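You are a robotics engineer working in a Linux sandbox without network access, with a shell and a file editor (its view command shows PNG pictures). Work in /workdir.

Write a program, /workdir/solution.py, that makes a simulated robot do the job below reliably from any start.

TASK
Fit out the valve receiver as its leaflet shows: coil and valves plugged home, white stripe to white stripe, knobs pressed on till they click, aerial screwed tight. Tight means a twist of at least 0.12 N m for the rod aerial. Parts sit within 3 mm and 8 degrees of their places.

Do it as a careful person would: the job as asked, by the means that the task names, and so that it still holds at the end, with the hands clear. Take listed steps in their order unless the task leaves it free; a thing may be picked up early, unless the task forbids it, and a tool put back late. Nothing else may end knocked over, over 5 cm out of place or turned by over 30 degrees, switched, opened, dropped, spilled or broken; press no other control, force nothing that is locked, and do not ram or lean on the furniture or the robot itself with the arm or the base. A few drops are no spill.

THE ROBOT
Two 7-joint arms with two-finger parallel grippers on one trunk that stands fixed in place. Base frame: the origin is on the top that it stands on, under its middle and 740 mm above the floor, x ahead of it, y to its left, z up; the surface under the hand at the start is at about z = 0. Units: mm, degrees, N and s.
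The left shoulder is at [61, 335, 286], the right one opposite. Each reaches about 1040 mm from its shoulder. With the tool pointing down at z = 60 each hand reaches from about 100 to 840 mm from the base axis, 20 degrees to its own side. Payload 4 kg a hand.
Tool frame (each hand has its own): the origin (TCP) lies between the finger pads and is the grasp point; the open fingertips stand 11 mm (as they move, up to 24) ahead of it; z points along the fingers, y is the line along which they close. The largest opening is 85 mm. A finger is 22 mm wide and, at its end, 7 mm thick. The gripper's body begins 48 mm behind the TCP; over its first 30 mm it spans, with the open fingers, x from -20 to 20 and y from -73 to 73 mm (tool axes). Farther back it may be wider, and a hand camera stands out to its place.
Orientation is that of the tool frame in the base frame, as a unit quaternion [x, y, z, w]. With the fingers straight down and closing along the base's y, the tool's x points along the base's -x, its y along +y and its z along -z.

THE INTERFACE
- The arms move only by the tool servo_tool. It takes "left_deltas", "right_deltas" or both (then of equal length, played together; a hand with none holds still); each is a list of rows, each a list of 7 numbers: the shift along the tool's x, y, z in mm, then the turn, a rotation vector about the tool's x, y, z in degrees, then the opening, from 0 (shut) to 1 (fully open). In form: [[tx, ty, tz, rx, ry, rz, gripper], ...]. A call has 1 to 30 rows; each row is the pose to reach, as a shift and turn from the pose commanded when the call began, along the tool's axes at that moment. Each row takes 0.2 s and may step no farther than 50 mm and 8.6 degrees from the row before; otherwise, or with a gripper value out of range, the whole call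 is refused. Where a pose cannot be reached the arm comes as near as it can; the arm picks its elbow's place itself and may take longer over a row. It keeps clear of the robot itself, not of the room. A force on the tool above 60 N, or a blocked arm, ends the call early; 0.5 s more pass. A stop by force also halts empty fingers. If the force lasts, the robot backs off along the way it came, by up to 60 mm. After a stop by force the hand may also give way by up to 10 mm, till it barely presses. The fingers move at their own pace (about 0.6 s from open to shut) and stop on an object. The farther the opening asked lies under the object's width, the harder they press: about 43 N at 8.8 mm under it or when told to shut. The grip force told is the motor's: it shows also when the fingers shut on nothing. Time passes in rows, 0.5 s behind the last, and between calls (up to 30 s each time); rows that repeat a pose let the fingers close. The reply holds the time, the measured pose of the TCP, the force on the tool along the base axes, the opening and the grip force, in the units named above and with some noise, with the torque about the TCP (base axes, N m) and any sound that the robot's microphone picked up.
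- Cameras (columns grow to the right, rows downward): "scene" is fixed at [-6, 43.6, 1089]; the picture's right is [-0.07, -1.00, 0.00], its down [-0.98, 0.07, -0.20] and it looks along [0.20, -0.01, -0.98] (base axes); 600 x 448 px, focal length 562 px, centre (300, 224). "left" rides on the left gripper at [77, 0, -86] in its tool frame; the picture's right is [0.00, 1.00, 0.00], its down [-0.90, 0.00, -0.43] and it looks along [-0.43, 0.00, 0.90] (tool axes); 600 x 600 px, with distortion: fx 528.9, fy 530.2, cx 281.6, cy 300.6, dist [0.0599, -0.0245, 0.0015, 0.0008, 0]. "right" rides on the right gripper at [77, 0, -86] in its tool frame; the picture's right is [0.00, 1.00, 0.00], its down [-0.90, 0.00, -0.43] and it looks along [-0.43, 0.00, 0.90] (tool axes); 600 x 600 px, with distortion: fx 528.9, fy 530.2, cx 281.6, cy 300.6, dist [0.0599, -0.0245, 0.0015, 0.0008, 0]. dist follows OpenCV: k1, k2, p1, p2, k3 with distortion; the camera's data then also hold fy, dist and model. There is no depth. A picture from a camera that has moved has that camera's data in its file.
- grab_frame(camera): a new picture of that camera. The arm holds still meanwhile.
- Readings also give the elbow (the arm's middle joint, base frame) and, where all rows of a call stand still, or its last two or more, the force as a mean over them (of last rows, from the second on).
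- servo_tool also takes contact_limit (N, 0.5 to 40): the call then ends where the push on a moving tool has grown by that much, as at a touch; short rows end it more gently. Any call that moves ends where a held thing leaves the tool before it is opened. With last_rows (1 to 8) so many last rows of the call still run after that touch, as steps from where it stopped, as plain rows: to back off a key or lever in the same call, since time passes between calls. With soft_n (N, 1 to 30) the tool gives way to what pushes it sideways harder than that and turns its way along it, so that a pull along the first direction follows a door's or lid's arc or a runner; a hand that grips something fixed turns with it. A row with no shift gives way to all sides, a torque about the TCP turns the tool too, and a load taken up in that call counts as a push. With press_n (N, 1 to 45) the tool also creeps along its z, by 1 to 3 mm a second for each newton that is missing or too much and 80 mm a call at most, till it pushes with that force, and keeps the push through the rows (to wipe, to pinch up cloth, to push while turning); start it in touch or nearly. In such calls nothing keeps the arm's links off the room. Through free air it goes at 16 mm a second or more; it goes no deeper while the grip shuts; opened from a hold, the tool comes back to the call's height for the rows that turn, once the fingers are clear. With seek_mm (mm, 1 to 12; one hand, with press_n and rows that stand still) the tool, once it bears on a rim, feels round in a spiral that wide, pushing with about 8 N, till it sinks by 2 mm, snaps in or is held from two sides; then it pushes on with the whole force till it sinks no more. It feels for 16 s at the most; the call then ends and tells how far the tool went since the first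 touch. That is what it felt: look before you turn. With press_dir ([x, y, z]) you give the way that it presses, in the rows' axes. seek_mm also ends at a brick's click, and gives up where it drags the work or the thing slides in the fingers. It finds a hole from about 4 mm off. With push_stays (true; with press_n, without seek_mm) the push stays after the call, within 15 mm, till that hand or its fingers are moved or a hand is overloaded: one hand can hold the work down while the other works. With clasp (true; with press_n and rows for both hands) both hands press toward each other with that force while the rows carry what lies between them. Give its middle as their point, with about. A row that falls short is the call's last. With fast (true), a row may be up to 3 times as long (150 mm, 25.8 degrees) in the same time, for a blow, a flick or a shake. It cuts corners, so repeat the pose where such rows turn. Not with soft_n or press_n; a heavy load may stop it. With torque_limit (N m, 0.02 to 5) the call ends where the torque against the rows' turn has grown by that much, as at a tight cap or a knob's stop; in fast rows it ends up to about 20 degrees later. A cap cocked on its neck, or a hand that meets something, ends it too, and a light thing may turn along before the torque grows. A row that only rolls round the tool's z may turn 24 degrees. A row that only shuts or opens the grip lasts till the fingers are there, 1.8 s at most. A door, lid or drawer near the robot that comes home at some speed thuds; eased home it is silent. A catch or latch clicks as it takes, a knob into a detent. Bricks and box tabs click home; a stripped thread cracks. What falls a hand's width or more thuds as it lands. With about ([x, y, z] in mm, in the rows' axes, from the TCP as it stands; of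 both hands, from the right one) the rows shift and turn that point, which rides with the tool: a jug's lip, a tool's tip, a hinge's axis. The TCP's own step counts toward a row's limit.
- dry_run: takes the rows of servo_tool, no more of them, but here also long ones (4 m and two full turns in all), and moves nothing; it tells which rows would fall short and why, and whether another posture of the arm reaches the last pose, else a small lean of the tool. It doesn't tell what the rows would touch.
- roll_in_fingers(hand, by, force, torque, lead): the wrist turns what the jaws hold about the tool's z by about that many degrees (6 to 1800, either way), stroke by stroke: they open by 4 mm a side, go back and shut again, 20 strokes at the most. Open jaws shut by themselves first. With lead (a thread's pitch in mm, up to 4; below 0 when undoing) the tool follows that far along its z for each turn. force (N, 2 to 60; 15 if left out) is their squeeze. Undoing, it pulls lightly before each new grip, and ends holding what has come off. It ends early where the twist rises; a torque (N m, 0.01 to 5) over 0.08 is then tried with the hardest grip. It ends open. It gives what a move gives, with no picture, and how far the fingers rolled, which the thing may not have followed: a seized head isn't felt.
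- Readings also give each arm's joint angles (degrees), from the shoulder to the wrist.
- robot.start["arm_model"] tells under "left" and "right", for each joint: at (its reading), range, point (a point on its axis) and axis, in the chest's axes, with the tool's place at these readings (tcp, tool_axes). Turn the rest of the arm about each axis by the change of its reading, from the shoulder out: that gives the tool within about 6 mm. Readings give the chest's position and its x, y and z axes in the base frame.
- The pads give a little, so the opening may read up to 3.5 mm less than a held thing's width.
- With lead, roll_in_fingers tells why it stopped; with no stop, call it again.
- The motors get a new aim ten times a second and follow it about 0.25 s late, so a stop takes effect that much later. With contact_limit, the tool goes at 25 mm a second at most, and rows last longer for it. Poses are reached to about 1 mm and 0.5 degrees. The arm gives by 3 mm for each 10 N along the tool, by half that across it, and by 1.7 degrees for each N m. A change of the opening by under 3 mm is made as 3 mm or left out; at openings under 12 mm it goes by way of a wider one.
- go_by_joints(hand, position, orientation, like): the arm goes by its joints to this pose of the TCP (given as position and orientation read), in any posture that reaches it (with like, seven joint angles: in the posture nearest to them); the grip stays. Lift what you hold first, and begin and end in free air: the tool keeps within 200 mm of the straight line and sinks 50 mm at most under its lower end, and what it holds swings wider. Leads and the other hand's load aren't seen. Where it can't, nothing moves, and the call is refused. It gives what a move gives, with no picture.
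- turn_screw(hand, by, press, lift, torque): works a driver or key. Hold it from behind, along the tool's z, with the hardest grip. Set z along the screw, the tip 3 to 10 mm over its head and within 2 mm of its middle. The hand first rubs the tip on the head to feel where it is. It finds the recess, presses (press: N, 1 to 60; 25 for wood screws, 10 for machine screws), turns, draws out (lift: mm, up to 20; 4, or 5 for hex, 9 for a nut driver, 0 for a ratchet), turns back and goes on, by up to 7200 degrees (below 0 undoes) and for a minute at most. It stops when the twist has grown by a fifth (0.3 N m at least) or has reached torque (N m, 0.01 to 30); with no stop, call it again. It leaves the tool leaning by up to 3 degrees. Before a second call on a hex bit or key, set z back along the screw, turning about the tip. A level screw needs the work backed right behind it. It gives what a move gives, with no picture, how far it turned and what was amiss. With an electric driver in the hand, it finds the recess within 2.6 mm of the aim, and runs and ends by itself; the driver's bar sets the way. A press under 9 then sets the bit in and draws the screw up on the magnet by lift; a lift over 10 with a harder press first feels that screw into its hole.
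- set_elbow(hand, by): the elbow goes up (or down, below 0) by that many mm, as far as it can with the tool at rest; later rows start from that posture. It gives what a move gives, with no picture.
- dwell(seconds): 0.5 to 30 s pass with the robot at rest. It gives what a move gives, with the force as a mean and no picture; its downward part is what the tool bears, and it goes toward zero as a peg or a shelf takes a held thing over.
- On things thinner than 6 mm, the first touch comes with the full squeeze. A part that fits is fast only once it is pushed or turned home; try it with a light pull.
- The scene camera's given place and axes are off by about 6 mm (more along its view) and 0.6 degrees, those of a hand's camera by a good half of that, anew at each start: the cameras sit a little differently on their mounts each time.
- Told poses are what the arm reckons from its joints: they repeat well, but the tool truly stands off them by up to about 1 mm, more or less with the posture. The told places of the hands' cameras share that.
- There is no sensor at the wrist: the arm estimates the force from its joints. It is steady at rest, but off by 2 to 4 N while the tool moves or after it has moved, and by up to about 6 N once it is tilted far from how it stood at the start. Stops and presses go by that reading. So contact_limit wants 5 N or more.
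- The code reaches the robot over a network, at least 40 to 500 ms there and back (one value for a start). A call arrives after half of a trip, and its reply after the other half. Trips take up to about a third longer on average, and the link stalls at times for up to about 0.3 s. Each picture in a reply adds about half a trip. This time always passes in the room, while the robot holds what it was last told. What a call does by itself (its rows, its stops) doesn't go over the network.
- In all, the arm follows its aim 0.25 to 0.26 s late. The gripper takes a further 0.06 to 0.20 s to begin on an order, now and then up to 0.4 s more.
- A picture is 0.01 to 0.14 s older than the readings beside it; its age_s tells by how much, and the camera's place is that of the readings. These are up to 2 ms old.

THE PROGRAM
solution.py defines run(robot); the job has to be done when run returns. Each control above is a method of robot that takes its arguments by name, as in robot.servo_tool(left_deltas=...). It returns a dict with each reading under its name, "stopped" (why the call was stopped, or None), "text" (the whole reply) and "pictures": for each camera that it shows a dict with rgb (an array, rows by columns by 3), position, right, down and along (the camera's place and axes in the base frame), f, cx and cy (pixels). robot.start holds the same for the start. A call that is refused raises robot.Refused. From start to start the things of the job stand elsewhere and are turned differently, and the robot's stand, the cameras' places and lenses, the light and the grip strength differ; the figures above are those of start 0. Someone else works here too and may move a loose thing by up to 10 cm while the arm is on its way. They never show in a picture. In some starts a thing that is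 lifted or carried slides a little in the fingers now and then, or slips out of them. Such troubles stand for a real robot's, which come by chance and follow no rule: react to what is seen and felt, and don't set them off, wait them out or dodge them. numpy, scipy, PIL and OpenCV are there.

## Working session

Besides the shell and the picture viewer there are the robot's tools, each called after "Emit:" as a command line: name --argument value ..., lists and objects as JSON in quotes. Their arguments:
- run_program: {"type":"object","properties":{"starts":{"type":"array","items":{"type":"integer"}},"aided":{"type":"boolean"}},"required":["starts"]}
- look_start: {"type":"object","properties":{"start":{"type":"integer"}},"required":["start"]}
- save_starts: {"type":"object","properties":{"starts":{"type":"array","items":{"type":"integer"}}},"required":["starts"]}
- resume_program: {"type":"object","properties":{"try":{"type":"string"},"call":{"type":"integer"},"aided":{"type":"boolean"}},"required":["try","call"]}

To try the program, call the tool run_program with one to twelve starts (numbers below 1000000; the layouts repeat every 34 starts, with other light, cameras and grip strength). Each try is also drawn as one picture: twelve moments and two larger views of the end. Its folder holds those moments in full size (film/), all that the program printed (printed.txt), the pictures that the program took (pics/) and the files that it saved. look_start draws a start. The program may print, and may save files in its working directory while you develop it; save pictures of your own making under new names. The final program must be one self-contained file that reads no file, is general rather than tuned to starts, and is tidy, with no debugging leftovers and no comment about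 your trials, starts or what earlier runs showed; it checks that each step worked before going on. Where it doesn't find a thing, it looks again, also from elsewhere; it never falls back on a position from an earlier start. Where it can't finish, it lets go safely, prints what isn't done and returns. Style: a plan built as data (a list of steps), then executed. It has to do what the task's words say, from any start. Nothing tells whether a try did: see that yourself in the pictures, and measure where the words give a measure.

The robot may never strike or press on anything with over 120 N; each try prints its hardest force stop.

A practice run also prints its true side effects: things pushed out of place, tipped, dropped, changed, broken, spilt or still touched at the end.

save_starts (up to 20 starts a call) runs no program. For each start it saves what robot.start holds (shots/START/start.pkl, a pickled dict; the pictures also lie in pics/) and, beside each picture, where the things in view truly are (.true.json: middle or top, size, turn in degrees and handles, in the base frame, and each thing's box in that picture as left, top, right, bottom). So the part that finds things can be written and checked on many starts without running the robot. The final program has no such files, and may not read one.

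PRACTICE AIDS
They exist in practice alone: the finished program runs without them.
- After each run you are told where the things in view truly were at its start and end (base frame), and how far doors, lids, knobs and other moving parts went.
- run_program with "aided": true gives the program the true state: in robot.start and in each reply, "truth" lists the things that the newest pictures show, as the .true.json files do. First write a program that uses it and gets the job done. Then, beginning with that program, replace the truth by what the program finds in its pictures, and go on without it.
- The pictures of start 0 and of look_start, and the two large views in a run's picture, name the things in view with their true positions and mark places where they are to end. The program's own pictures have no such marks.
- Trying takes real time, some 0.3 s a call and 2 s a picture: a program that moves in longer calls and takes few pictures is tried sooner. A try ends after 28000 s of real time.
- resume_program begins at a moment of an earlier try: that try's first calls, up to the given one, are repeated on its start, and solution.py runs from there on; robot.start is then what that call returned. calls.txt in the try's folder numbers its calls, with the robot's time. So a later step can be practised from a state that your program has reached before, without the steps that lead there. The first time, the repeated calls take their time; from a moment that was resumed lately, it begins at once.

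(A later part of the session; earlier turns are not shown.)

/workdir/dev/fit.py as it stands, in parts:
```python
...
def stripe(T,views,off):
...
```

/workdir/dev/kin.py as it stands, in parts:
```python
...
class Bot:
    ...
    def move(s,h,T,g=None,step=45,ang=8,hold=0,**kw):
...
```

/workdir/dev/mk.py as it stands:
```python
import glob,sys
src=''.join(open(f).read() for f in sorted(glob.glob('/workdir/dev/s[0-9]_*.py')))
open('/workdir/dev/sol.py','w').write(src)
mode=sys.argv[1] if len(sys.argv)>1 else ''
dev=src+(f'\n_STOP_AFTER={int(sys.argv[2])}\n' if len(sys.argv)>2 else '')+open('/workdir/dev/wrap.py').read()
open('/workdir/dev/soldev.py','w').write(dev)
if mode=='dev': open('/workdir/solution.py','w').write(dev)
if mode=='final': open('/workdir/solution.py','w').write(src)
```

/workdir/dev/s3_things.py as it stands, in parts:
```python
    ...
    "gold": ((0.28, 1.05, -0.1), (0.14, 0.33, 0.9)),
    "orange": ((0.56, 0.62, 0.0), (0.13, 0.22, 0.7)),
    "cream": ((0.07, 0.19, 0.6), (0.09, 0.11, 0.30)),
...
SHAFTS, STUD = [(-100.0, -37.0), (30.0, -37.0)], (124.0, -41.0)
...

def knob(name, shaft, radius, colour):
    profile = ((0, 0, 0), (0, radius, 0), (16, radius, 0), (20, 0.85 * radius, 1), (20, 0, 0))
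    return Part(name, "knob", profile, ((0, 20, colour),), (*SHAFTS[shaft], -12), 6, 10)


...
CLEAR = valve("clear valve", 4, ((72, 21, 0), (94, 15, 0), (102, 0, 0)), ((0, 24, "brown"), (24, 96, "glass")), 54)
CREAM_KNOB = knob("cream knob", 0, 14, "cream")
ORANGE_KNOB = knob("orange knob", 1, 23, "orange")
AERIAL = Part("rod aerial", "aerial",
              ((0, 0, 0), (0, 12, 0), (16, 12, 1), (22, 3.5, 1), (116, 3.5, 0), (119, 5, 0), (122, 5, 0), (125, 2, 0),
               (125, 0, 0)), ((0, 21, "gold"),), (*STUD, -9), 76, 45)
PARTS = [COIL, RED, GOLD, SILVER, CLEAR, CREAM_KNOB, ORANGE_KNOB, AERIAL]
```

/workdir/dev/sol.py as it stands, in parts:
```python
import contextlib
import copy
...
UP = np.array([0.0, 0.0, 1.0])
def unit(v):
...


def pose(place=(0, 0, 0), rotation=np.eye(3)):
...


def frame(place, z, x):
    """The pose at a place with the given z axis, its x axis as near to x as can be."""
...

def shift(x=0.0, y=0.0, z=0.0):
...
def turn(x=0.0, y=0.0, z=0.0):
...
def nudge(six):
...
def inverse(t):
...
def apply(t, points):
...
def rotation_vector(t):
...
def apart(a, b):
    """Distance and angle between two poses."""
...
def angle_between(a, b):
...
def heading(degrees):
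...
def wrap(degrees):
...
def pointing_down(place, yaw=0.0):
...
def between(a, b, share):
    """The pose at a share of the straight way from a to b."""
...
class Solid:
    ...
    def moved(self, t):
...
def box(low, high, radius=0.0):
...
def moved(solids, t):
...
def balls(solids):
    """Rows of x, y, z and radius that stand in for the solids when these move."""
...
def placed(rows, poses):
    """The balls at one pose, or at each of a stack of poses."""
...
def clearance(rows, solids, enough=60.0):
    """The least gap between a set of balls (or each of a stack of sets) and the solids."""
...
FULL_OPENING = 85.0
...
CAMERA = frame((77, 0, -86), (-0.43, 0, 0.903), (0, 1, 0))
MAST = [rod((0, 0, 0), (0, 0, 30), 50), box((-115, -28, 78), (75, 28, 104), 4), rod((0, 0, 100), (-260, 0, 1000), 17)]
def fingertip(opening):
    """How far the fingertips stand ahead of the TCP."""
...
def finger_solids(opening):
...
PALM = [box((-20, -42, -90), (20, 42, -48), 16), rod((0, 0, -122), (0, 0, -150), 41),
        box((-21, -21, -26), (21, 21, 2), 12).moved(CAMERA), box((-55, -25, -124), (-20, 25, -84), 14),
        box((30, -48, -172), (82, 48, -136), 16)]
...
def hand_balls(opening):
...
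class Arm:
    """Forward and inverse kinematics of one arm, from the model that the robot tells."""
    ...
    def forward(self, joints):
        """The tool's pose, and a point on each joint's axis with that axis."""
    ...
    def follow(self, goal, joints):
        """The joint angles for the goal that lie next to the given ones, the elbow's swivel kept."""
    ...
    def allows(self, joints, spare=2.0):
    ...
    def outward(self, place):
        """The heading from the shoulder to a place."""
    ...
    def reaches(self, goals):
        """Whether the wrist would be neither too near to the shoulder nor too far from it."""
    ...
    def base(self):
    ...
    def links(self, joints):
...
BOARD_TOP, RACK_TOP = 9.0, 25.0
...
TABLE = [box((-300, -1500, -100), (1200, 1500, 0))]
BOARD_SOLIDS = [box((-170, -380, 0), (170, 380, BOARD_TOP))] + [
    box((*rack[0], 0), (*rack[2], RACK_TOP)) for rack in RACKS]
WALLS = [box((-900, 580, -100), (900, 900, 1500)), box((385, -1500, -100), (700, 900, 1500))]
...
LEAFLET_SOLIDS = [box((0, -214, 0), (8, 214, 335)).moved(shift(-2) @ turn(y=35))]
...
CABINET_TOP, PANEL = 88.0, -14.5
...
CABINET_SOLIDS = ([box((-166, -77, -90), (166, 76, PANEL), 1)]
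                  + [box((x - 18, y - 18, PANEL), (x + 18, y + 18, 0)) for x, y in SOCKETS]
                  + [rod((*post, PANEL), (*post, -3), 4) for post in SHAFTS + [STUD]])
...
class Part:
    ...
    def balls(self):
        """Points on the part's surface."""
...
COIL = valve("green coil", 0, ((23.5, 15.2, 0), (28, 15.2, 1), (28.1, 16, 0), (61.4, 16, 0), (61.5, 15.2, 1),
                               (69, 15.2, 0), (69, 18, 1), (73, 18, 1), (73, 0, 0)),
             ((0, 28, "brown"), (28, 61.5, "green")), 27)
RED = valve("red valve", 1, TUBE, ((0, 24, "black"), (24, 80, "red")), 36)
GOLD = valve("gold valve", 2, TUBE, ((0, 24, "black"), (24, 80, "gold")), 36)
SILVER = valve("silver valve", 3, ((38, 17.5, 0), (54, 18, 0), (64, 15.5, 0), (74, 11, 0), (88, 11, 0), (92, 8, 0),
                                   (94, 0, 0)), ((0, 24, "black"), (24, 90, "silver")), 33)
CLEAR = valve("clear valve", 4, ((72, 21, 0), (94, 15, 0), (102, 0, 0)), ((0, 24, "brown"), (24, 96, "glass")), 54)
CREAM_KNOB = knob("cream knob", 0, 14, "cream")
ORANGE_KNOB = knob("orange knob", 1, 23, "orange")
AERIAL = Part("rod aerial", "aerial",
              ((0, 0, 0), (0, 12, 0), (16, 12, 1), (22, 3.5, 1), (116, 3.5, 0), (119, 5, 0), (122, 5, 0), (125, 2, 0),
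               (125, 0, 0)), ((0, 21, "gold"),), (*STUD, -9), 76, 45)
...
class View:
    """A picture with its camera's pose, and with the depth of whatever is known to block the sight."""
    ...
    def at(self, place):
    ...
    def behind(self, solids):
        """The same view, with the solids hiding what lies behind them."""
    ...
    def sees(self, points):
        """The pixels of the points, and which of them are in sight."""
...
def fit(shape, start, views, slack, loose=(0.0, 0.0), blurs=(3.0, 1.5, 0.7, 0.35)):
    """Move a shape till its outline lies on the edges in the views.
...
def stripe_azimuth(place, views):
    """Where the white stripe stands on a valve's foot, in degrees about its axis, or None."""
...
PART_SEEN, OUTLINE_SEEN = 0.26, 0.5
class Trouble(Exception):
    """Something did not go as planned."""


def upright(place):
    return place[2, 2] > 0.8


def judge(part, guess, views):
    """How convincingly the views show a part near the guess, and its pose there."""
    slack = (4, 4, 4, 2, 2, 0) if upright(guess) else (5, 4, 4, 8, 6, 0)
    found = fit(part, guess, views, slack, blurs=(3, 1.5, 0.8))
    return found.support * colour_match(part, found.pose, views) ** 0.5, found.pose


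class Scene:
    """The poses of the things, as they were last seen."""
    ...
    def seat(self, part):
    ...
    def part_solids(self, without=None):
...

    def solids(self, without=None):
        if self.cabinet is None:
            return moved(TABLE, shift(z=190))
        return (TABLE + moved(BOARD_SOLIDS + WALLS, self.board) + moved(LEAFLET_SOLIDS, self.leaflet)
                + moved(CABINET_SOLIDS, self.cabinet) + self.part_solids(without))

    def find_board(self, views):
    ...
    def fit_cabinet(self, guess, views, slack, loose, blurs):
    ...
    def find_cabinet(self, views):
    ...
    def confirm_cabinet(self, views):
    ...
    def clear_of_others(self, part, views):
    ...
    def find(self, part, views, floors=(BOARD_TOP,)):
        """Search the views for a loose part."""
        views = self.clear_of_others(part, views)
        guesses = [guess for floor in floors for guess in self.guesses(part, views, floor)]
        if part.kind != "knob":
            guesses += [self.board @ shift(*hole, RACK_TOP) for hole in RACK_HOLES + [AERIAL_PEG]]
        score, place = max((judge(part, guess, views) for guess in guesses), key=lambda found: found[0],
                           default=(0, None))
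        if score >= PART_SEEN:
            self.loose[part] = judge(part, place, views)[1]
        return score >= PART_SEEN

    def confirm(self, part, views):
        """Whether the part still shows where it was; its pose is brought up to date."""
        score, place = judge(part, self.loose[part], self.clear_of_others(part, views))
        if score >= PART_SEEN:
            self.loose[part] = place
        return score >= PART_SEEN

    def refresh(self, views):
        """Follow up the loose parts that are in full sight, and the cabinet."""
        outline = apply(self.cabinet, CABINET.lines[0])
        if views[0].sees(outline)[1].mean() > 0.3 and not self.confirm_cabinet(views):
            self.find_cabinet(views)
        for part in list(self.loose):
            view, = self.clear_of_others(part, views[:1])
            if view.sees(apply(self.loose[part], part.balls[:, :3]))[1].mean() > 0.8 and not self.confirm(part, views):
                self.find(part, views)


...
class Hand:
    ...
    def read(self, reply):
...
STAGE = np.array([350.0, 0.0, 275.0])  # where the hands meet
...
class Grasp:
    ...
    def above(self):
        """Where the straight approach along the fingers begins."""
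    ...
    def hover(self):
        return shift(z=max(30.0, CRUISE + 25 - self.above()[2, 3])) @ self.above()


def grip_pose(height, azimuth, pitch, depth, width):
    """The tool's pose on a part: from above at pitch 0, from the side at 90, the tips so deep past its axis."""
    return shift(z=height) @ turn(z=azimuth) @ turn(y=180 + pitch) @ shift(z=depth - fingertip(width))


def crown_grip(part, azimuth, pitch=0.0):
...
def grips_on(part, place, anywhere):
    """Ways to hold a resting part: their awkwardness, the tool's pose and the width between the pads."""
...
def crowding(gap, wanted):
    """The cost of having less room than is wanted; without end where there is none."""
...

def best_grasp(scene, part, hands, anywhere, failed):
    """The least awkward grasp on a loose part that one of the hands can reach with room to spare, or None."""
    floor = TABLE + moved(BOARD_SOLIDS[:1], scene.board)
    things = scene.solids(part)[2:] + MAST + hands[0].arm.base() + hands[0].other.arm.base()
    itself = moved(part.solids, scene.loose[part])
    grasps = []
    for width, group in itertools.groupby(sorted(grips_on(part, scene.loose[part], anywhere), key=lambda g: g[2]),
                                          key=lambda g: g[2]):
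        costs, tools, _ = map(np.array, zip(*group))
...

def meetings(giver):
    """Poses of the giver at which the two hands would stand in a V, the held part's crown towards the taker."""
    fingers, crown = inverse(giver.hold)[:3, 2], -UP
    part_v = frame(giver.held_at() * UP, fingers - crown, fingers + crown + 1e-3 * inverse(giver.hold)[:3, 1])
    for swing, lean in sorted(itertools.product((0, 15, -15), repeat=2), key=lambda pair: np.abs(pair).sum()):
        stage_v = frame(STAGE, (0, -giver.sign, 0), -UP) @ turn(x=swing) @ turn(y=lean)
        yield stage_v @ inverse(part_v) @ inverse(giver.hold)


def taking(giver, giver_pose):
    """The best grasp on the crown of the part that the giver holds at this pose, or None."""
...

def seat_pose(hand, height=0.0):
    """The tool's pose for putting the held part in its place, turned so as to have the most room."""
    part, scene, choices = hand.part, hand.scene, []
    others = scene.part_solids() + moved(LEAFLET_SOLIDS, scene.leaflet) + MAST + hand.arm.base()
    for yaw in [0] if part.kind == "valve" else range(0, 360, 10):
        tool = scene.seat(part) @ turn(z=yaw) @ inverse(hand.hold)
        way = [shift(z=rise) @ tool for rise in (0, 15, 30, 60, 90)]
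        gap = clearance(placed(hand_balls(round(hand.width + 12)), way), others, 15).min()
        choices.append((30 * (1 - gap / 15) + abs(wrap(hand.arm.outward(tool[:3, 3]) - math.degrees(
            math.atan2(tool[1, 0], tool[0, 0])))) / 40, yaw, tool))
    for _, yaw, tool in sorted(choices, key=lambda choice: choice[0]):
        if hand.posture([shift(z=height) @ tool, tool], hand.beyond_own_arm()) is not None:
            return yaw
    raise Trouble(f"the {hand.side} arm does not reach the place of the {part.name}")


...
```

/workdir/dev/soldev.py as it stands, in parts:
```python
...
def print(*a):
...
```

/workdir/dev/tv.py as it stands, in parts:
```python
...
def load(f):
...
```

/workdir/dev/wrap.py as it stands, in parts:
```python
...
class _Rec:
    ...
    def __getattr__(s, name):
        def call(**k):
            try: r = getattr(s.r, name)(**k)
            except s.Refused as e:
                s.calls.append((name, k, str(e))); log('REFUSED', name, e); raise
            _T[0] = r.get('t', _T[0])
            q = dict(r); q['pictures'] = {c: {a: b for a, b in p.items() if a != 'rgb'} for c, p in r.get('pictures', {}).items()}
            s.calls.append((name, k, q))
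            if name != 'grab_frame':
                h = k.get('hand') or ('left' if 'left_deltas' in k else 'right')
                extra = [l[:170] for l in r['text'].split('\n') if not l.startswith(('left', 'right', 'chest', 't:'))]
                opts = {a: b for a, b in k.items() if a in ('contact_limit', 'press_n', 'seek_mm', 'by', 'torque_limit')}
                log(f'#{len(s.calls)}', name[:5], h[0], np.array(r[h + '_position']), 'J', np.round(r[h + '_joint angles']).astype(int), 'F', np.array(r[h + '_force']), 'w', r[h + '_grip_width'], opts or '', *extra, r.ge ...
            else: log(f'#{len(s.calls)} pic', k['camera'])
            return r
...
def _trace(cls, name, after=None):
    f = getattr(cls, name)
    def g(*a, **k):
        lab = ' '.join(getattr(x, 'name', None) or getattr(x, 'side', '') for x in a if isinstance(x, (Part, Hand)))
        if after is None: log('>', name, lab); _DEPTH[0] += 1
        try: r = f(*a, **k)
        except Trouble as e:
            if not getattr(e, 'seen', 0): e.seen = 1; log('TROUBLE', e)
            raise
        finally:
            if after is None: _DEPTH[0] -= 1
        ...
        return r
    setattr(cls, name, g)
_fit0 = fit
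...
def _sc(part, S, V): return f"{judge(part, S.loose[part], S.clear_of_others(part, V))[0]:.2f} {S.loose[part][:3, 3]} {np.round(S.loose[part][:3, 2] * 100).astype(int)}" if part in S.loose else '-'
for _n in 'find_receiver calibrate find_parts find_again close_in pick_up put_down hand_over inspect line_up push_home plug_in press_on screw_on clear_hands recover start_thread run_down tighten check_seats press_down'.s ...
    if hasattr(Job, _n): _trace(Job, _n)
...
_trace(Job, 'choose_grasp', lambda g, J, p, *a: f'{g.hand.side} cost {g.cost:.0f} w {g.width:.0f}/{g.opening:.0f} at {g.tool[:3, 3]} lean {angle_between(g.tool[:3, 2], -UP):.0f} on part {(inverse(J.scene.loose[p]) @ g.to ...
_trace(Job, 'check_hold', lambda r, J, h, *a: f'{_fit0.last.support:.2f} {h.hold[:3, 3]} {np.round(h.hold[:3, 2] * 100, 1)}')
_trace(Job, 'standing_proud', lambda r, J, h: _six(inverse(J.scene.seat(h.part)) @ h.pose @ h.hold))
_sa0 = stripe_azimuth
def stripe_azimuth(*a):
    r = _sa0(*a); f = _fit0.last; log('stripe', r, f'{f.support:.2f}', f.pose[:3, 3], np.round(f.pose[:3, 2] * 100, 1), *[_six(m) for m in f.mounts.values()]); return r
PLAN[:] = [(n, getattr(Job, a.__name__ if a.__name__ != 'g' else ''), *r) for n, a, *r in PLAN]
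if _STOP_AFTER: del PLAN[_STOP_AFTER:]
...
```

```bash
cd /workdir && cat > tmp/t15.py <<'E'
import sys,pickle; sys.path.insert(0,'dev')
import sol as m, numpy as np
from scipy.spatial.transform import Rotation as R
np.set_printoptions(suppress=True,precision=2,linewidth=200)
r=pickle.load(open(sys.argv[1]+'/rec.pkl','rb')); C={}
for i,(n,k,q) in enumerate(r['calls'],1):
    if n=='grab_frame' or isinstance(q,str): continue
    h=k.get('hand') or ('left' if 'left_deltas' in k else 'right')
    M=m.pose(q[h+'_position'],R.from_quat(q[h+'_orientation']).as_matrix())
    if n=='go_by_joints': C[h]=m.pose(k['position'],R.from_quat(k['orientation']).as_matrix()); mv=0
    elif n=='servo_tool':
        row=k[h+'_deltas'][-1]; C[h]=C[h]@m.nudge(row); mv=np.linalg.norm(row[:3])
    if int(sys.argv[2])<=i<=int(sys.argv[3]): print(i,n[:5],h[0],f'{mv:6.1f}',(M-C[h])[:3,3],m.rotation_vector(M@m.inverse(C[h])),[a for a in k if a in('contact_limit','press_n')],'STOP' if 'stopped' in q['text'] else '')
E
python tmp/t15.py runs/018_start4 24 67;  python tmp/t15.py runs/018_start4 199 208; python tmp/t15.py runs/018_start4 266 289;python tmp/t15.py runs/018_start4 332 340
```

```text
24 go_by r    0.0 [ 0.05  0.31 -0.7 ] [-0.14  0.18  0.1 ] [] 
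26 servo r    0.0 [-0.15  0.41 -0.4 ] [-0.12  0.16  0.18] [] 
27 servo r  142.8 [-0.24  0.1  -0.33] [ 0.03  0.1  -0.09] [] 
29 servo r   20.2 [-0.15 -0.11  0.24] [ 0.01 -0.12 -0.01] [] 
30 servo r   42.6 [0.63 0.45 0.  ] [ 0.22  0.06 -0.02] ['contact_limit'] 
31 servo r    0.0 [0.33 0.45 0.1 ] [0.15 0.14 0.  ] [] 
32 servo r   25.0 [ 0.39 -0.12  0.6 ] [ 0.22  0.06 -0.02] [] 
33 servo r  192.9 [ 0.2  -0.37  0.58] [ 0.22  0.06 -0.02] [] 
35 go_by r    0.0 [ 0.34 -0.13  0.12] [-0.31 -0.06 -0.13] [] 
36 servo l    0.0 [0.17 0.21 0.  ] [ 0.23 -0.1   0.2 ] [] 
37 go_by l    0.0 [-0.55 -0.65 -0.22] [-0.14  0.1   0.17] [] 
40 servo l   15.1 [-0.39 -0.49 -0.21] [ 0.1   0.11 -0.09] [] 
41 servo l   56.1 [0.06 0.12 0.29] [0.06 0.15 0.  ] ['contact_limit'] 
42 servo l    0.0 [ 0.26  0.52 -0.01] [0.17 0.14 0.01] [] 
43 servo r    0.0 [ 0.34 -0.13  0.12] [-0.31 -0.06 -0.13] [] 
44 servo r   50.0 [-0.29  0.4   0.13] [-0.2  -0.11 -0.23] [] 
45 servo r    0.0 [-0.39  0.4   0.13] [-0.28 -0.03 -0.21] [] 
46 go_by r    0.0 [0. 0. 0.] [0. 0. 0.] [] 
47 go_by r    0.0 [-0.1  -0.07 -0.5 ] [-0.14 -0.07  0.04] [] 
48 go_by r    0.0 [-0.2   0.08 -0.01] [-0.03 -0.23  0.34] [] 
49 go_by l    0.0 [-0.2  -0.06  0.04] [0.1  0.24 0.19] [] 
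51 go_by l    0.0 [-0.3   0.24  0.34] [-0.03 -0.06  0.15] [] 
53 go_by l    0.0 [-0.5   0.24 -0.06] [0.21 0.1  0.11] [] 
55 go_by r    0.0 [-0.3  -0.27  0.5 ] [-0.07 -0.22  0.15] [] 
56 go_by l    0.0 [-0.38  0.18 -0.37] [-0.02 -0.14  0.08] [] 
58 servo l   32.4 [-0.44 -0.46 -0.09] [-0.08 -0.11  0.01] [] 
60 servo l   21.8 [-0.38  0.43  0.12] [-0.02 -0.2  -0.03] [] 
61 servo l    0.9 [0.14 0.25 0.03] [ 0.04 -0.3  -0.07] [] 
62 servo l    0.6 [-0.34  0.27 -0.06] [ 0.1  -0.39 -0.11] [] 
63 servo l   12.9 [0.15 0.27 6.15] [ 0.37 -0.13 -0.26] ['contact_limit'] STOP
64 servo l    0.0 [ 0.55 -0.03 -2.15] [ 0.47  0.21 -0.27] ['press_n'] STOP
65 servo l    0.0 [ 0.55 -0.03 -2.25] [ 0.47  0.21 -0.27] [] 
66 servo l   30.0 [ 0.46  0.12 -2.15] [ 0.36  0.21 -0.27] [] 
67 servo l   73.5 [ 0.93 -0.54 -2.02] [ 0.36  0.21 -0.27] [] 
199 go_by l    0.0 [0.09 0.07 0.04] [ 0.16 -0.01 -0.01] [] 
200 go_by l    0.0 [-0.51 -0.23 -0.33] [ 0.04 -0.03 -0.01] [] 
202 servo l   32.9 [-0.16  0.18 -0.05] [-0.07  0.1  -0.09] [] 
204 servo l   22.5 [ 0.38  0.31 -0.16] [-0.05  0.13 -0.18] [] 
205 servo l    0.6 [-0.35 -0.14 -0.66] [-0.03  0.17 -0.27] [] 
206 servo l    1.0 [ 0.53 -0.09 -0.07] [0.01 0.09 0.23] [] 
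207 servo l   13.6 [0.78 0.06 7.63] [0.03 0.12 0.15] ['contact_limit'] STOP
208 servo l    0.0 [ 0.58  0.06 -1.77] [ 0.19 -0.08  0.03] ['press_n'] STOP
266 go_by l    0.0 [ 0.09 -0.26  0.1 ] [ 0.05  0.2  -0.08] [] 
268 servo l    0.0 [ 0.19 -0.26  0.2 ] [ 0.05  0.2  -0.08] [] 
269 servo l  152.2 [-0.24  0.65 -0.55] [ 0.2   0.08 -0.  ] [] 
271 servo l   17.0 [-0.71 -0.04  0.04] [-0.17  0.12 -0.25] [] 
272 servo l    1.1 [ 0.04  0.11 -0.16] [-0.07 -0.03  0.08] [] 
273 servo l    0.8 [-0.52 -0.34 -0.25] [ 0.02 -0.21 -0.07] [] 
274 servo l   41.8 [-0.56  0.48 -0.35] [ 0.1  -0.39 -0.16] ['contact_limit'] 
275 servo l    0.0 [-0.36  0.18 -0.15] [0.09 0.04 0.06] [] 
276 servo l   25.0 [-0.04  0.24 -0.25] [0.09 0.04 0.06] [] 
277 servo l  188.9 [-0.21  0.53  0.27] [0.09 0.04 0.06] [] 
279 go_by l    0.0 [ 0.03 -0.2  -0.34] [ 0.17 -0.04  0.03] [] 
280 servo r    0.0 [ 0.    0.23 -0.3 ] [ 0.03  0.11 -0.1 ] [] 
281 go_by r    0.0 [-0.17  0.68  0.19] [-0.22 -0.04  0.06] [] 
284 servo r   14.5 [-0.35 -0.31  0.18] [0.25 0.01 0.04] [] 
285 servo r    1.0 [-0.04 -0.16  0.32] [0.26 0.26 0.12] [] 
286 servo r   58.0 [-0.13 -0.11 -0.24] [0.01 0.05 0.12] ['contact_limit'] 
287 servo r    0.0 [ 0.07 -0.41  0.36] [0.26 0.05 0.12] [] 
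288 servo l    0.0 [ 0.13 -0.   -0.34] [ 0.17  0.11 -0.03] [] 
289 servo l   50.0 [ 0.2   0.01 -0.06] [ 0.17  0.11 -0.03] [] 
332 go_by l    0.0 [-0.59  0.03  0.09] [ 0.2  -0.01 -0.14] [] 
334 servo l   82.2 [0.22 0.41 0.07] [-0.19  0.2  -0.12] [] 
336 servo l   21.8 [-0.33  0.58 -0.2 ] [ 0.18 -0.15 -0.08] [] 
337 servo l    0.6 [0.09 0.31 0.62] [ 0.1  -0.33 -0.04] [] 
338 servo l    1.0 [-0.48  0.44 -0.16] [ 0.07 -0.06 -0.  ] [] 
339 servo l    9.2 [-0.73  0.22  0.07] [ 0.02 -0.01 -0.08] ['contact_limit'] 
340 servo l    0.0 [ -0.53   0.12 -12.43] [-0.54 -1.91  0.27] ['press_n'] STOP
```

```bash
cd /workdir && python - <<'E'
p='dev/s3_things.py'; s=open(p).read()
s=s.replace('''def knob(name, shaft, radius, colour):
    profile = ((0, 0, 0), (0, radius, 0), (16, radius, 0), (20, 0.85 * radius, 1), (20, 0, 0))''','''def knob(name, shaft, radius, top, colour):
    profile = ((0, 0, 0), (0, radius, 0), (16, radius, 1), (20, top, 1), (20, 0, 0))''')
s=s.replace('knob("cream knob", 0, 14, "cream")','knob("cream knob", 0, 14, 12, "cream")').replace('knob("orange knob", 1, 23, "orange")','knob("orange knob", 1, 23, 19, "orange")')
s=s.replace('''              ((0, 0, 0), (0, 12, 0), (16, 12, 1), (22, 3.5, 1), (116, 3.5, 0), (119, 5, 0), (122, 5, 0), (125, 2, 0),
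               (125, 0, 0)), ((0, 21, "gold"),), (*STUD, -9), 76, 45)''','''              ((0, 0, 0), (0, 11.7, 0), (16, 11.7, 1), (22, 2.7, 1), (116, 2.7, 0), (119, 4.9, 0), (122, 4.9, 0),
               (125, 1.5, 0), (125, 0, 0)), ((0, 21, "gold"),), (*STUD, -9), 76, 45)''')
s=s.replace('"orange": ((0.56, 0.62, 0.0), (0.13, 0.22, 0.7))','"orange": ((0.60, 0.66, 0.0), (0.17, 0.27, 0.7))')
open(p,'w').write(s)
E
python dev/mk.py; cat tmp/t8.py | head -50; time python tmp/t8.py 2>&1 | tail -16 | cut -c1-230
```

```text
import sys; sys.path.insert(0,'dev')
from tv import *
import sol
cal=pickle.load(open('tmp/cal16b.pkl','rb'))
KEY=dict(zip(PARTS,'coil red gold silver clear cream orange aerial'.split()))
def centre(part,T): return apply(T,(0,0,(part.length-12*(part.kind=='valve'))/2))
yaw=lambda T:math.degrees(math.atan2(T[1,0],T[0,0]))
POS={}
for s in range(12):
    B,C,M=cal[s]; d=layout(s); S=Scene()
    V=[load(f) for f in sorted(glob.glob(f'/workdir/runs/016_start{s}/snap*sur.pkl'))]; V=[v.at(v.pose@M[v.camera]) for v in V]
    t0=time.time(); S.find_board(V); S.find_cabinet(V)
    o=f'{s:2d} {(S.leaflet[:2,3]-d["leaf"]["centre"][:2]).round()} {yaw(S.leaflet)-90-d["leaf"]["yaw"]:.0f} b{(S.board[:2,3]-d["board"]["centre"][:2]).round()} c{apart(S.cabinet,C)[0]:.0f}'
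    for part in (RED,ORANGE_KNOB,COIL,AERIAL,GOLD,CREAM_KNOB,SILVER,CLEAR):
        if S.find(part,V):
            e=np.linalg.norm(centre(part,S.loose[part])-d[KEY[part]]['centre'])
            o+=f' {KEY[part][:3]} {judge(part,S.loose[part],S.clear_of_others(part,V))[0]:.2f} e{e:.0f}'+('!' if e>8 else ' ')
        else: o+=f' {KEY[part][:3]} -------'
    print(o,round(time.time()-t0,1)); POS[s]=(S.board,S.leaflet,C,{p.name:T for p,T in S.loose.items()})
pickle.dump(POS,open('tmp/pos16.pkl','wb'))
 0 [-94.  -1.] -1 b[-1. -0.] c1 red 0.57 e6  ora 0.63 e1  coi 0.52 e1  aer 0.66 e1  gol 0.64 e1  cre 0.53 e2  sil 0.45 e1  cle 0.39 e2  16.0
 1 [-94.   1.] 0 b[0. 2.] c1 red 0.58 e1  ora 0.62 e0  coi 0.47 e1  aer 0.62 e1  gol 0.61 e0  cre 0.58 e1  sil 0.56 e10! cle 0.52 e2  16.1
 2 [-92.  -3.] 0 b[0. 1.] c1 red 0.42 e1  ora 0.46 e2  coi 0.44 e1  aer 0.54 e2  gol 0.45 e1  cre 0.47 e1  sil 0.36 e3  cle 0.43 e3  15.1
 3 [-93.  -1.] 0 b[-0.  2.] c1 red 0.52 e6  ora 0.40 e3  coi 0.36 e4  aer 0.55 e3  gol 0.55 e2  cre 0.52 e3  sil 0.34 e2  cle 0.43 e2  15.6
 4 [-94.  -6.] 0 b[0. 1.] c1 red 0.59 e6  ora 0.62 e3  coi 0.50 e3  aer 0.57 e3  gol 0.34 e2  cre 0.53 e2  sil 0.43 e0  cle 0.39 e1  15.9
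 5 [-93.   2.] 0 b[-0. -2.] c0 red 0.53 e1  ora 0.46 e1  coi 0.51 e1  aer 0.63 e2  gol 0.50 e1  cre 0.55 e1  sil 0.54 e1  cle 0.52 e1  15.6
 6 [-96.   2.] -1 b[-1.  1.] c1 red 0.35 e3  ora 0.54 e1  coi 0.47 e1  aer 0.59 e1  gol 0.58 e1  cre 0.52 e1  sil 0.41 e1  cle 0.35 e1  15.6
 7 [-95.  -1.] -1 b[-0.  0.] c1 red 0.58 e3  ora 0.65 e1  coi 0.47 e2  aer 0.62 e1  gol 0.63 e1  cre 0.61 e3  sil 0.52 e3  cle 0.40 e2  15.6
 8 [-95.   4.] -1 b[-0.  1.] c1 red 0.38 e1  ora 0.60 e1  coi 0.36 e1  aer 0.48 e1  gol 0.49 e1  cre 0.45 e1  sil 0.42 e1  cle 0.32 e3  15.5
 9 [-95.  -1.] -1 b[0. 1.] c1 red 0.50 e2  ora 0.55 e2  coi 0.43 e3  aer 0.61 e2  gol 0.54 e1  cre 0.52 e1  sil 0.41 e1  cle 0.30 e1  16.0
10 [-94.  -1.] 0 b[0. 1.] c0 red 0.61 e1  ora 0.62 e2  coi 0.44 e1  aer 0.51 e1  gol 0.62 e1  cre 0.48 e1  sil 0.43 e1  cle 0.45 e1  15.6
11 [-94.   1.] -1 b[-1.  1.] c1 red 0.59 e1  ora 0.59 e5  coi 0.49 e5  aer 0.54 e5  gol 0.52 e3  cre 0.62 e3  sil 0.43 e1  cle 0.43 e6  15.7
real	3m9.466s
user	3m5.123s
sys	0m0.990s
```

```bash
cd /workdir && cp -r dev tmp/dev_bak1 && cat > dev/s6_hand.py <<'E'


# ---------------------------------------------------------------------------------------------
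# Moving a hand
# ---------------------------------------------------------------------------------------------

CRUISE = 220.0  # above everything that stands on the table
SWIVELS = (0, 25, -25, 50, -50)
GIVE = 0.3  # mm by which the arm gives for each newton


def aimed(eye, along, up):
    """The tool's pose at which its camera stands at the eye and looks along a direction."""
    return frame(eye, along, np.cross(along, up)) @ inverse(CAMERA)


class Hand:
    """One arm with its gripper, its camera and what it holds."""

    def __init__(self, robot, side, scene):
        self.robot, self.side, self.scene = robot, side, scene
        self.arm = Arm(robot.start["arm_model"][side], np.array(robot.start["chest position"]))
        self.sign = 1 if side == "left" else -1
        self.other, self.mount, self.opening, self.snapped = None, np.eye(4), FULL_OPENING, False
        self.part, self.hold = None, None  # what it holds, and that thing's pose in the tool's frame
        self.read(robot.start)
        self.aim = self.pose  # the pose last commanded

    def read(self, reply):
        self.pose = pose(reply[f"{self.side}_position"],
                         Rotation.from_quat(reply[f"{self.side}_orientation"]).as_matrix())
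        self.joints, self.force = np.array(reply[f"{self.side}_joint angles"]), np.array(reply[f"{self.side}_force"])
        self.width, self.twist = reply[f"{self.side}_grip_width"], reply[f"{self.side}_ft_torque"][2]

    def command(self, name, **arguments):
        """Give the robot an order, and notice what is heard and what has left the fingers."""
        try:
            reply = getattr(self.robot, name)(**arguments)
        except self.robot.Refused as refusal:
            raise Refusal(f"the {self.side} arm refused a move: {refusal}") from refusal
        self.read(reply)
        self.other.read(reply)
        self.aim = self.pose
        self.snapped |= any(sound in reply["text"].partition("heard:")[2] for sound in ("snap", "click"))
        for hand in (self, self.other):
            if hand.part and hand.width < 0.5 * hand.part.width(hand.part.crown, hand.part.crown + 30):
                part, hand.part = hand.part, None
                raise Trouble(f"the {part.name} slipped out of the {hand.side} hand")
        return reply

    def look(self):
        view = View(self.side, self.robot.grab_frame(camera=self.side)["pictures"][self.side], self.mount)
        return view.behind(moved(finger_solids(self.width), self.pose) + self.other.solids(with_part=False))

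    # Its shape among the other things

    def solids(self, with_part=True):
        load = moved(self.part.solids, self.hold) if self.part and with_part else []
        return (self.arm.base() + self.arm.links(self.joints)
                + moved(finger_solids(self.width) + PALM + load, self.pose))

    def body(self):
        """The balls that move with the tool, in its frame."""
        rows = hand_balls(round(self.width))
        return np.vstack([rows, placed(self.part.balls, self.hold)]) if self.part else rows

    def beyond_own_arm(self):
        return self.scene.solids() + MAST + self.other.solids()

    def surroundings(self):
        return self.beyond_own_arm() + self.arm.base()

    def links_clear(self, joints, solids):
        return clearance(balls(self.arm.links(joints)), solids, 10) > 5

    def posture(self, goals, solids):
        """Joint angles for the first of the goals from which the arm can go on through the others, or None."""
        for swivel in SWIVELS:
            joints = first = self.arm.posture(goals[0], swivel)
            for goal in goals[1:]:
                if self.arm.allows(joints):
                    joints = self.arm.follow(goal, joints) if self.arm.reaches(goal) else None
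            if self.arm.allows(joints) and self.links_clear(first, solids) and self.links_clear(joints, solids):
                return first
        return None

    def raised(self, place, height=CRUISE):
        """The pose straight above, at which the hand and its load are no lower than the height."""
        rows = placed(self.body(), place)
        return shift(z=max(0.0, height - (rows[:, 2] - rows[:, 3]).min())) @ place

    def rest(self):
        board = shift(340) if self.scene.board is None else self.scene.board
        place = apply(board, (-10, (330 if self.scene.board is None else 420) * self.sign, 330))
        return pointing_down(place, self.arm.outward(place))

    def resting_solids(self):
        return (self.arm.base() + self.arm.links(self.arm.posture(self.rest()))
                + moved(finger_solids(FULL_OPENING) + PALM, self.rest()))

    # Long ways, by the joints

    def free_between(self, start, end):
        """Whether the arm can go evenly by its joints from one posture to another."""
        steps = np.linspace(start, end, 3 + int(np.abs(end - start)[:6].max() / 2 + abs(end[6] - start[6]) / 10))
        tools = [self.arm.forward(joints)[0] for joints in steps]
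        gaps, solids = clearance(placed(self.body(), tools), self.surroundings(), 20), self.beyond_own_arm()
        return (gaps.min() > min(gaps[0], gaps[-1], 20) - 2
                and all(self.links_clear(joints, solids) for joints in steps[3::4]))

    def route(self, stops, onward):
        """Postures for the stops if the way through them is free, else None."""
        postures, solids = [self.joints], self.beyond_own_arm()
        for stop in stops:
            joints = self.posture([stop, *onward] if stop is stops[-1] else [stop], solids)
            if joints is None or not self.free_between(postures[-1], joints):
                return None
            postures.append(joints)
        return postures[1:]

    def swing(self, goal, joints):
        """Go by the joints to a pose, a wide turn in two halves."""
        change = np.abs(joints - self.joints).max()
        if change > 170:
            halfway = (joints + self.joints) / 2
            self.swing(self.arm.forward(halfway)[0], halfway)
        if change > 1.5:
            self.command("go_by_joints", hand=self.side, position=goal[:3, 3].tolist(), like=joints.tolist(),
                         orientation=Rotation.from_matrix(goal[:3, :3]).as_quat().tolist())
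            self.keep_aim(goal)

    def travel(self, goal, onward=()):
        """Go through free air to a pose from which the onward ones can be reached, over the top if need be."""
        ways = [[]]
        for height in (CRUISE, CRUISE + 60):
            here, there = self.raised(self.pose, height), self.raised(goal, height)
            ways += [[there], [here], [here, there], [here, self.rest()], [here, self.rest(), there]]
        for way in ways:
            postures = self.route(way + [goal], onward)
            if postures is not None:
                with contextlib.suppress(Refusal):
                    for stop, joints in zip(way + [goal], postures):
                        self.swing(stop, joints)
                    return self.settle(goal)
        raise Trouble(f"the {self.side} arm finds no free way")

    def park(self):
        if apart(self.pose, self.rest())[0] > 20:
            self.travel(self.rest())

    # Short ways, in straight lines

    def keep_aim(self, aim):
        if max(apart(self.pose, aim)) < 1.4:
            self.aim = aim

    def rows(self, rows, **options):
        """Play rows of shifts and turns; returns whether they were stopped."""
        rows = [[*map(float, row), self.opening / FULL_OPENING] for row in rows]
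        return "stopped" in self.command("servo_tool", **{f"{self.side}_deltas": rows}, **options)["text"]

    def slide(self, goal, step=35.0, **options):
        """Go straight towards a pose, by so many mm in each row; returns whether the hand was stopped."""
        start, way = self.aim, inverse(self.aim) @ goal
        distance, angle = apart(start, goal)
        count = min(29, max(1, math.ceil(distance / step), math.ceil(angle / 6)))
        shares = np.r_[np.arange(1, count + 1) / count, 1]
        stopped = self.rows(shares[:, None] * np.r_[way[:3, 3], rotation_vector(way)], **options)
        gone = (inverse(start) @ self.pose)[:3, 3] @ way[:3, 3] / max(distance, 1) ** 2
        self.keep_aim(between(start, goal, gone) if stopped else goal)
        return stopped

    def settle(self, goal, step=35.0):
        """Go straight to a pose and make sure of being there."""
        for _ in range(3):
            if max(apart(self.aim, goal)) < 0.05 or self.slide(goal, step):
                break
        if max(apart(self.pose, goal)) > 2.5:
            raise Trouble(f"the {self.side} hand did not get where it should")

    def touch_down(self, goal, step=5.0, force=6.0):
        """Go straight towards a pose till something is touched; returns how far short of it the hand is."""
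        self.slide(goal, step, contact_limit=force)
        return apart(self.pose, goal)[0]

    def push(self, direction, force, reach):
        """Push ever harder till something snaps, the force is met or the reach is used up; then ease off."""
        start, depth, gone = self.aim, 0.0, 0.0
        for _ in range(14):
            missing = force + self.force @ direction
            if self.snapped or missing < 2.5 or gone > reach:
                break
            depth += min(4.0, GIVE * missing)
            if self.slide(pose(depth * direction) @ start, 1.5):
                return
            self.aim, gone = pose(depth * direction) @ start, (self.pose - start)[:3, 3] @ direction
        if depth > gone + 1:
            self.slide(pose((gone + 1) * direction) @ start, 4.0)
            self.aim = pose((gone + 1) * direction) @ start

    def feel_for_hole(self, direction):
        self.rows(np.zeros((6, 6)), press_n=14, seek_mm=4, press_dir=(direction @ self.pose[:3, :3]).tolist())

    def withdraw(self, back=60.0):
        """Back out along the fingers if there is little room, and rise above the things on the table."""
        if back and clearance(placed(self.body(), self.pose), self.surroundings()) < 25:
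            self.slide(self.aim @ shift(z=-back))
        if apart(self.aim, self.raised(self.aim))[0] > 1:
            self.slide(self.raised(self.aim))

    # The fingers

    def set_jaws(self, opening):
        opening, aim = min(opening, FULL_OPENING), self.aim
        if opening != self.opening:
            self.opening = opening
            self.rows(np.zeros((1, 6)))
            self.aim = aim

    def grip(self, part, place, width):
        """Shut the fingers on a part that should be so wide between them."""
        self.set_jaws(0)
        if not max(3, width - 6) < self.width < width + 4:
            self.set_jaws(width + 14)
            raise Trouble(f"the {self.side} hand did not get hold of the {part.name}")
        self.part, self.hold = part, inverse(self.pose) @ place
        height, centred = self.held_at(), (1, 0, 1)
        self.hold = frame(apply(self.hold, height * UP) * centred, self.hold[:3, 2] * centred,
                          self.hold[:3, 0]) @ shift(z=-height)

    def held_at(self):
        """The height on the held part that is nearest to the pads."""
        return apply(inverse(self.hold), (0, 0, fingertip(self.width) - 11))[2]

    def holds_from_above(self):
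        return self.hold[2, 2] < -0.8

    def release(self, spare=12.0):
        self.part = None
        self.set_jaws(self.width + spare)
E
python - <<'E'
p='/workdir/dev/s5_scene.py'; s=open(p).read()
s=s.replace('''    """Something did not go as planned."""
''','''    """Something did not go as planned."""


class Refusal(Trouble):
    """The robot would not make a move."""
''')
s=s.replace('''def judge(part, guess, views):
    """How convincingly the views show a part near the guess, and its pose there."""
    slack = (4, 4, 4, 2, 2, 0) if upright(guess) else (5, 4, 4, 8, 6, 0)
''','''def parallax(place, views):
    """The widest angle between the lines of sight on a place."""
    rays = [view.pose[:3, 3] - place for view in views if view.sees(place[None])[1][0]]
    return max((angle_between(a, b) for a, b in itertools.combinations(rays, 2)), default=0.0)


def judge(part, guess, views, level=False):
    """How convincingly the views show a part near the guess, and its pose there; level keeps height and tilt."""
    free = 0.02 if level else 1.0
    slack = (4, 4, 4 * free, 2 * free, 2 * free, 0) if upright(guess) else (5 * free, 4, 4, 8, 6 * free, 0)
''')
s=s.replace('''        score, place = judge(part, self.loose[part], self.clear_of_others(part, views))
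        if score >= PART_SEEN:
            self.loose[part] = place
        return score >= PART_SEEN
''','''        views = self.clear_of_others(part, views)
        score, place = judge(part, self.loose[part], views)
        if score >= PART_SEEN:
            no_depth = parallax(apply(place, part.middle * UP), views) < 8
            self.loose[part] = judge(part, self.loose[part], views, level=True)[1] if no_depth else place
        return score >= PART_SEEN

    def in_sight(self, part, view):
        """The share of a loose part that the view should show."""
        return self.clear_of_others(part, [view])[0].sees(apply(self.loose[part], part.balls[:, :3]))[1].mean()

    def gone_from(self, part, view):
        """Whether the view looks at the part's place and shows nothing like it."""
        return (self.in_sight(part, view) > 0.6
                and judge(part, self.loose[part], self.clear_of_others(part, [view]))[0] < PART_SEEN / 2)
''')
s=s.replace('''        if views[0].sees(outline)[1].mean() > 0.3 and not self.confirm_cabinet(views):
            self.find_cabinet(views)
        for part in list(self.loose):
            view, = self.clear_of_others(part, views[:1])
            if view.sees(apply(self.loose[part], part.balls[:, :3]))[1].mean() > 0.8 and not self.confirm(part, views):
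                self.find(part, views)
''','''        if max(view.sees(outline)[1].mean() for view in views) > 0.3 and not self.confirm_cabinet(views):
            self.find_cabinet(views)
        for part in list(self.loose):
            if max(self.in_sight(part, view) for view in views) > 0.8 and not self.confirm(part, views):
                self.find(part, views)
''')
open(p,'w').write(s)

p='/workdir/dev/s7_grasp.py'; s=open(p).read()
a=s.index('def best_grasp'); b=s.index('def meetings')
s=s[:a]+'''def detour(hand, tool, before):
    """Prefers the nearer arm, and a grasp like the one that a hand is already set for."""
    reach = np.linalg.norm(tool[:3, 3] - hand.arm.shoulder) / 60
    if before is None:
        return reach
    return reach + (min(8.0, sum(apart(before.tool, tool)) / 8) if hand is before.hand else 14.0)


def best_grasp(scene, part, hands, anywhere, failed, before):
    """The least awkward grasp on a loose part that one of the hands can reach with room to spare, or None."""
    floor = TABLE + moved(BOARD_SOLIDS[:1], scene.board)
    things = scene.obstacles(part) + MAST + hands[0].arm.base() + hands[0].other.arm.base()
    itself = moved(part.solids, scene.loose[part])
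    grips, grasps = list(grips_on(part, scene.loose[part], anywhere)), []
    for width in {grip[2] for grip in grips}:
        costs, tools, _ = map(np.array, zip(*(grip for grip in grips if grip[2] == width)))
        costs = costs + crowding(clearance(placed(hand_balls(round(width)), tools), floor, 4), 3.0)
        costs = costs + crowding(clearance(placed(balls(PALM), tools), itself, 6), 5.0)
        tools, costs = tools[costs < np.inf], costs[costs < np.inf]
        for spare in (20, 13, 8) if len(tools) else ():
            body = placed(hand_balls(round(width + spare)), tools)
            totals = (costs + 60 / spare + crowding(clearance(body, things, 10), 8.0)
                      + crowding(clearance(body, floor, 4), 2.0))
            grasps += [Grasp(hand, tool, width, width + spare, total + detour(hand, tool, before))
                       for hand in hands for tool, total, near in zip(tools, totals, hand.arm.reaches(tools))
                       if near and total < np.inf]
    best, around = None, {hand: scene.solids() + MAST + hand.other.resting_solids() for hand in hands}
    for grasp in sorted(grasps, key=lambda grasp: grasp.cost)[:600]:
        if best and grasp.cost > best.cost:
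            break
        if any(other.hand is grasp.hand and max(apart(other.tool, grasp.tool)) < 13 for other in failed):
            continue
        grasp.cost += crowding(clearance(placed(hand_balls(round(grasp.opening)), grasp.way()), things, 10).min(), 8.0)
        if grasp.cost < (best.cost if best else np.inf) and grasp.hand.posture(
                [grasp.hover(), grasp.above(), grasp.tool], around[grasp.hand]) is not None:
            best = grasp
    return best


'''+s[b:]
s=s.replace('''        return shift(z=max(30.0, CRUISE + 25 - self.above()[2, 3])) @ self.above()
''','''        return shift(z=max(30.0, CRUISE + 25 - self.above()[2, 3])) @ self.above()

    def way(self):
        """Poses that the hand passes as it comes down and as it lifts the part."""
        return ([between(self.tool, self.above(), share) for share in (0.15, 0.3, 0.6, 1)]
                + [between(self.above(), self.hover(), share) for share in (0.25, 0.5, 1)]
                + [shift(z=rise) @ self.tool for rise in (12, 25, 50, 100)])
''')
a=s.index('def seat_pose')
s=s[:a]+'''def roomiest(hand, tools, opening, part, height):
    """The tool's pose at a part's place that has the most room and that the arm reaches from so high above."""
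    scene = hand.scene
    others = scene.part_solids(part) + moved(LEAFLET_SOLIDS, scene.leaflet) + MAST + hand.arm.base()

    def awkwardness(tool):
        way = [shift(z=rise) @ tool for rise in (0, 15, 30, 60, 90)]
        gap = clearance(placed(hand_balls(round(opening)), way), others, 15).min()
        return 30 * (1 - gap / 15) + angle_between(tool[:3, 0], heading(hand.arm.outward(tool[:3, 3]))) / 40

    for tool in sorted(tools, key=awkwardness):
        if hand.posture([shift(z=height) @ tool, tool], hand.beyond_own_arm()) is not None:
            return tool
    raise Trouble(f"the {hand.side} arm does not reach the place of the {part.name}")


def upright_over(hand, part, height, opening):
    """The tool's pose on the axis of a part in its place, the fingertips at a height on it."""
    tips = hand.scene.seat(part) @ shift(z=height + fingertip(opening))
    return roomiest(hand, [tips @ turn(z=yaw) @ turn(y=180) for yaw in range(0, 360, 15)], opening + 12, part, 50)


def spot_for(hand):
    """The tool's pose for laying the held part on a free spot of the board, or standing it if held from above."""
    part, scene, choices = hand.part, hand.scene, []
    rest = np.eye(4) if hand.holds_from_above() else inverse(frame((0, 0, 0), -inverse(hand.hold)[:3, 2] * (1, 1, 0), UP))
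    rest = shift(*-apply(rest, part.middle * UP)[:2]) @ rest
    rest = shift(z=BOARD_TOP - (placed(part.balls, rest) @ (0, 0, 1, -1)).min()) @ rest
    body = np.vstack([hand.body()[::3], hand_balls(round(hand.width + 20))[::3],
                      placed(balls([box((-38, -38, 5), (38, 38, 20), 7)]), hand.hold)])
    things = scene.obstacles() + MAST + hand.arm.base() + hand.other.solids()
    for x, y in itertools.product(range(-125, 126, 25), range(-330, 331, 30)):
        tools = np.array([scene.board @ shift(x, y) @ turn(z=yaw) @ rest @ inverse(hand.hold)
                          for yaw in range(0, 360, 45)])
        gaps = clearance(placed(body, tools), things, 30)
        choices += [(abs(x) / 40 + abs(y) / 30 - gap, tool) for gap, tool in zip(gaps, tools)
                    if gap > 3 and hand.arm.reaches(tool)]
    for _, tool in sorted(choices, key=lambda choice: choice[0]):
        if hand.posture([hand.raised(tool), tool], hand.beyond_own_arm()) is not None:
            return tool
    raise Trouble(f"there is no free spot for the {part.name}")
'''
open(p,'w').write(s)

p='/workdir/dev/s5_scene.py'; s=open(p).read()
s=s.replace('''    def solids(self, without=None):
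        if self.cabinet is None:
            return moved(TABLE, shift(z=190))
        return (TABLE + moved(BOARD_SOLIDS + WALLS, self.board) + moved(LEAFLET_SOLIDS, self.leaflet)
                + moved(CABINET_SOLIDS, self.cabinet) + self.part_solids(without))
''','''    def obstacles(self, without=None):
        """What stands on the table and the board."""
        return (moved(BOARD_SOLIDS[1:] + WALLS, self.board) + moved(LEAFLET_SOLIDS, self.leaflet)
                + moved(CABINET_SOLIDS, self.cabinet) + self.part_solids(without))

    def solids(self):
        if self.cabinet is None:
            return moved(TABLE, shift(z=190))
        return TABLE + moved(BOARD_SOLIDS[:1], self.board) + self.obstacles()
''')
open(p,'w').write(s)
E
cat > dev/s8_job.py <<'E'


# ---------------------------------------------------------------------------------------------
# The job
# ---------------------------------------------------------------------------------------------

SEARCH_ORDER = [RED, ORANGE_KNOB, COIL, AERIAL, GOLD, CREAM_KNOB, SILVER, CLEAR]  # the plainest first
SURVEY = [("left", 310), ("right", -450), ("right", -200), ("left", 50)]
LINE_UP = 100.0  # how far above its place a part is brought first
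ENTERED = {"valve": 10.3, "knob": 7.0}  # a part that stands prouder than this has missed its holes or its shaft
TIGHT = 0.12  # N m


class Job:
    def __init__(self, robot):
        self.scene = Scene()
        self.left, self.right = self.hands = [Hand(robot, side, self.scene) for side in ("left", "right")]
        self.left.other, self.right.other = self.right, self.left
        self.failed_grasps, self.overview, self.doubts = [], [], collections.Counter()

    # Looking

    def look_over_table(self, lean=0.0):
        """Pictures of the whole table from high above, looking back towards the robot by so many degrees."""
        views = []
        for side, y in SURVEY:
            hand = getattr(self, side)
            if abs(y - hand.other.pose[1, 3]) < 330:
                hand.other.park()
            hand.travel(aimed((340 + 3 * lean, y, 500), turn(y=lean)[:3, :3] @ -UP, (1, 0, 0)))
            if not hand.part:
                hand.set_jaws(FULL_OPENING)
            views.append(hand.look().behind(moved(hand.part.solids, hand.pose @ hand.hold) if hand.part else []))
        return views

    def find_receiver(self):
        for lean in (0, 20, -10):
            self.overview = self.look_over_table(lean)
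            if self.scene.find_board(self.overview) and self.scene.find_cabinet(self.overview):
                return
        raise Trouble("the receiver is not to be seen")

    def calibrate(self):
        """Find how each camera sits on its hand, by turning the hand over the cabinet."""
        scene, views, slack = self.scene, [], (3, 3, 1.5, 1, 1, 1)
        for hand in self.hands:
            hand.other.park()
            middle, own = np.r_[scene.cabinet[:2, 3], CRUISE + 30], []
            for swing in sorted((-110, 0, 110), key=lambda swing: swing * hand.sign):
                hand.travel(pointing_down(middle, hand.arm.outward(middle) + swing))
                own.append(hand.look())
            if not scene.confirm_cabinet(own[-1:]):
                scene.find_cabinet(own)
            found = scene.fit_cabinet(scene.cabinet, own, slack, (3, 0.4), (5, 3, 2, 1, 0.5))
            if found.support < OUTLINE_SEEN:
                raise Trouble(f"the {hand.side} camera does not show the cabinet where it should")
            scene.cabinet = found.pose
            views += self.remount(found.mounts, own)
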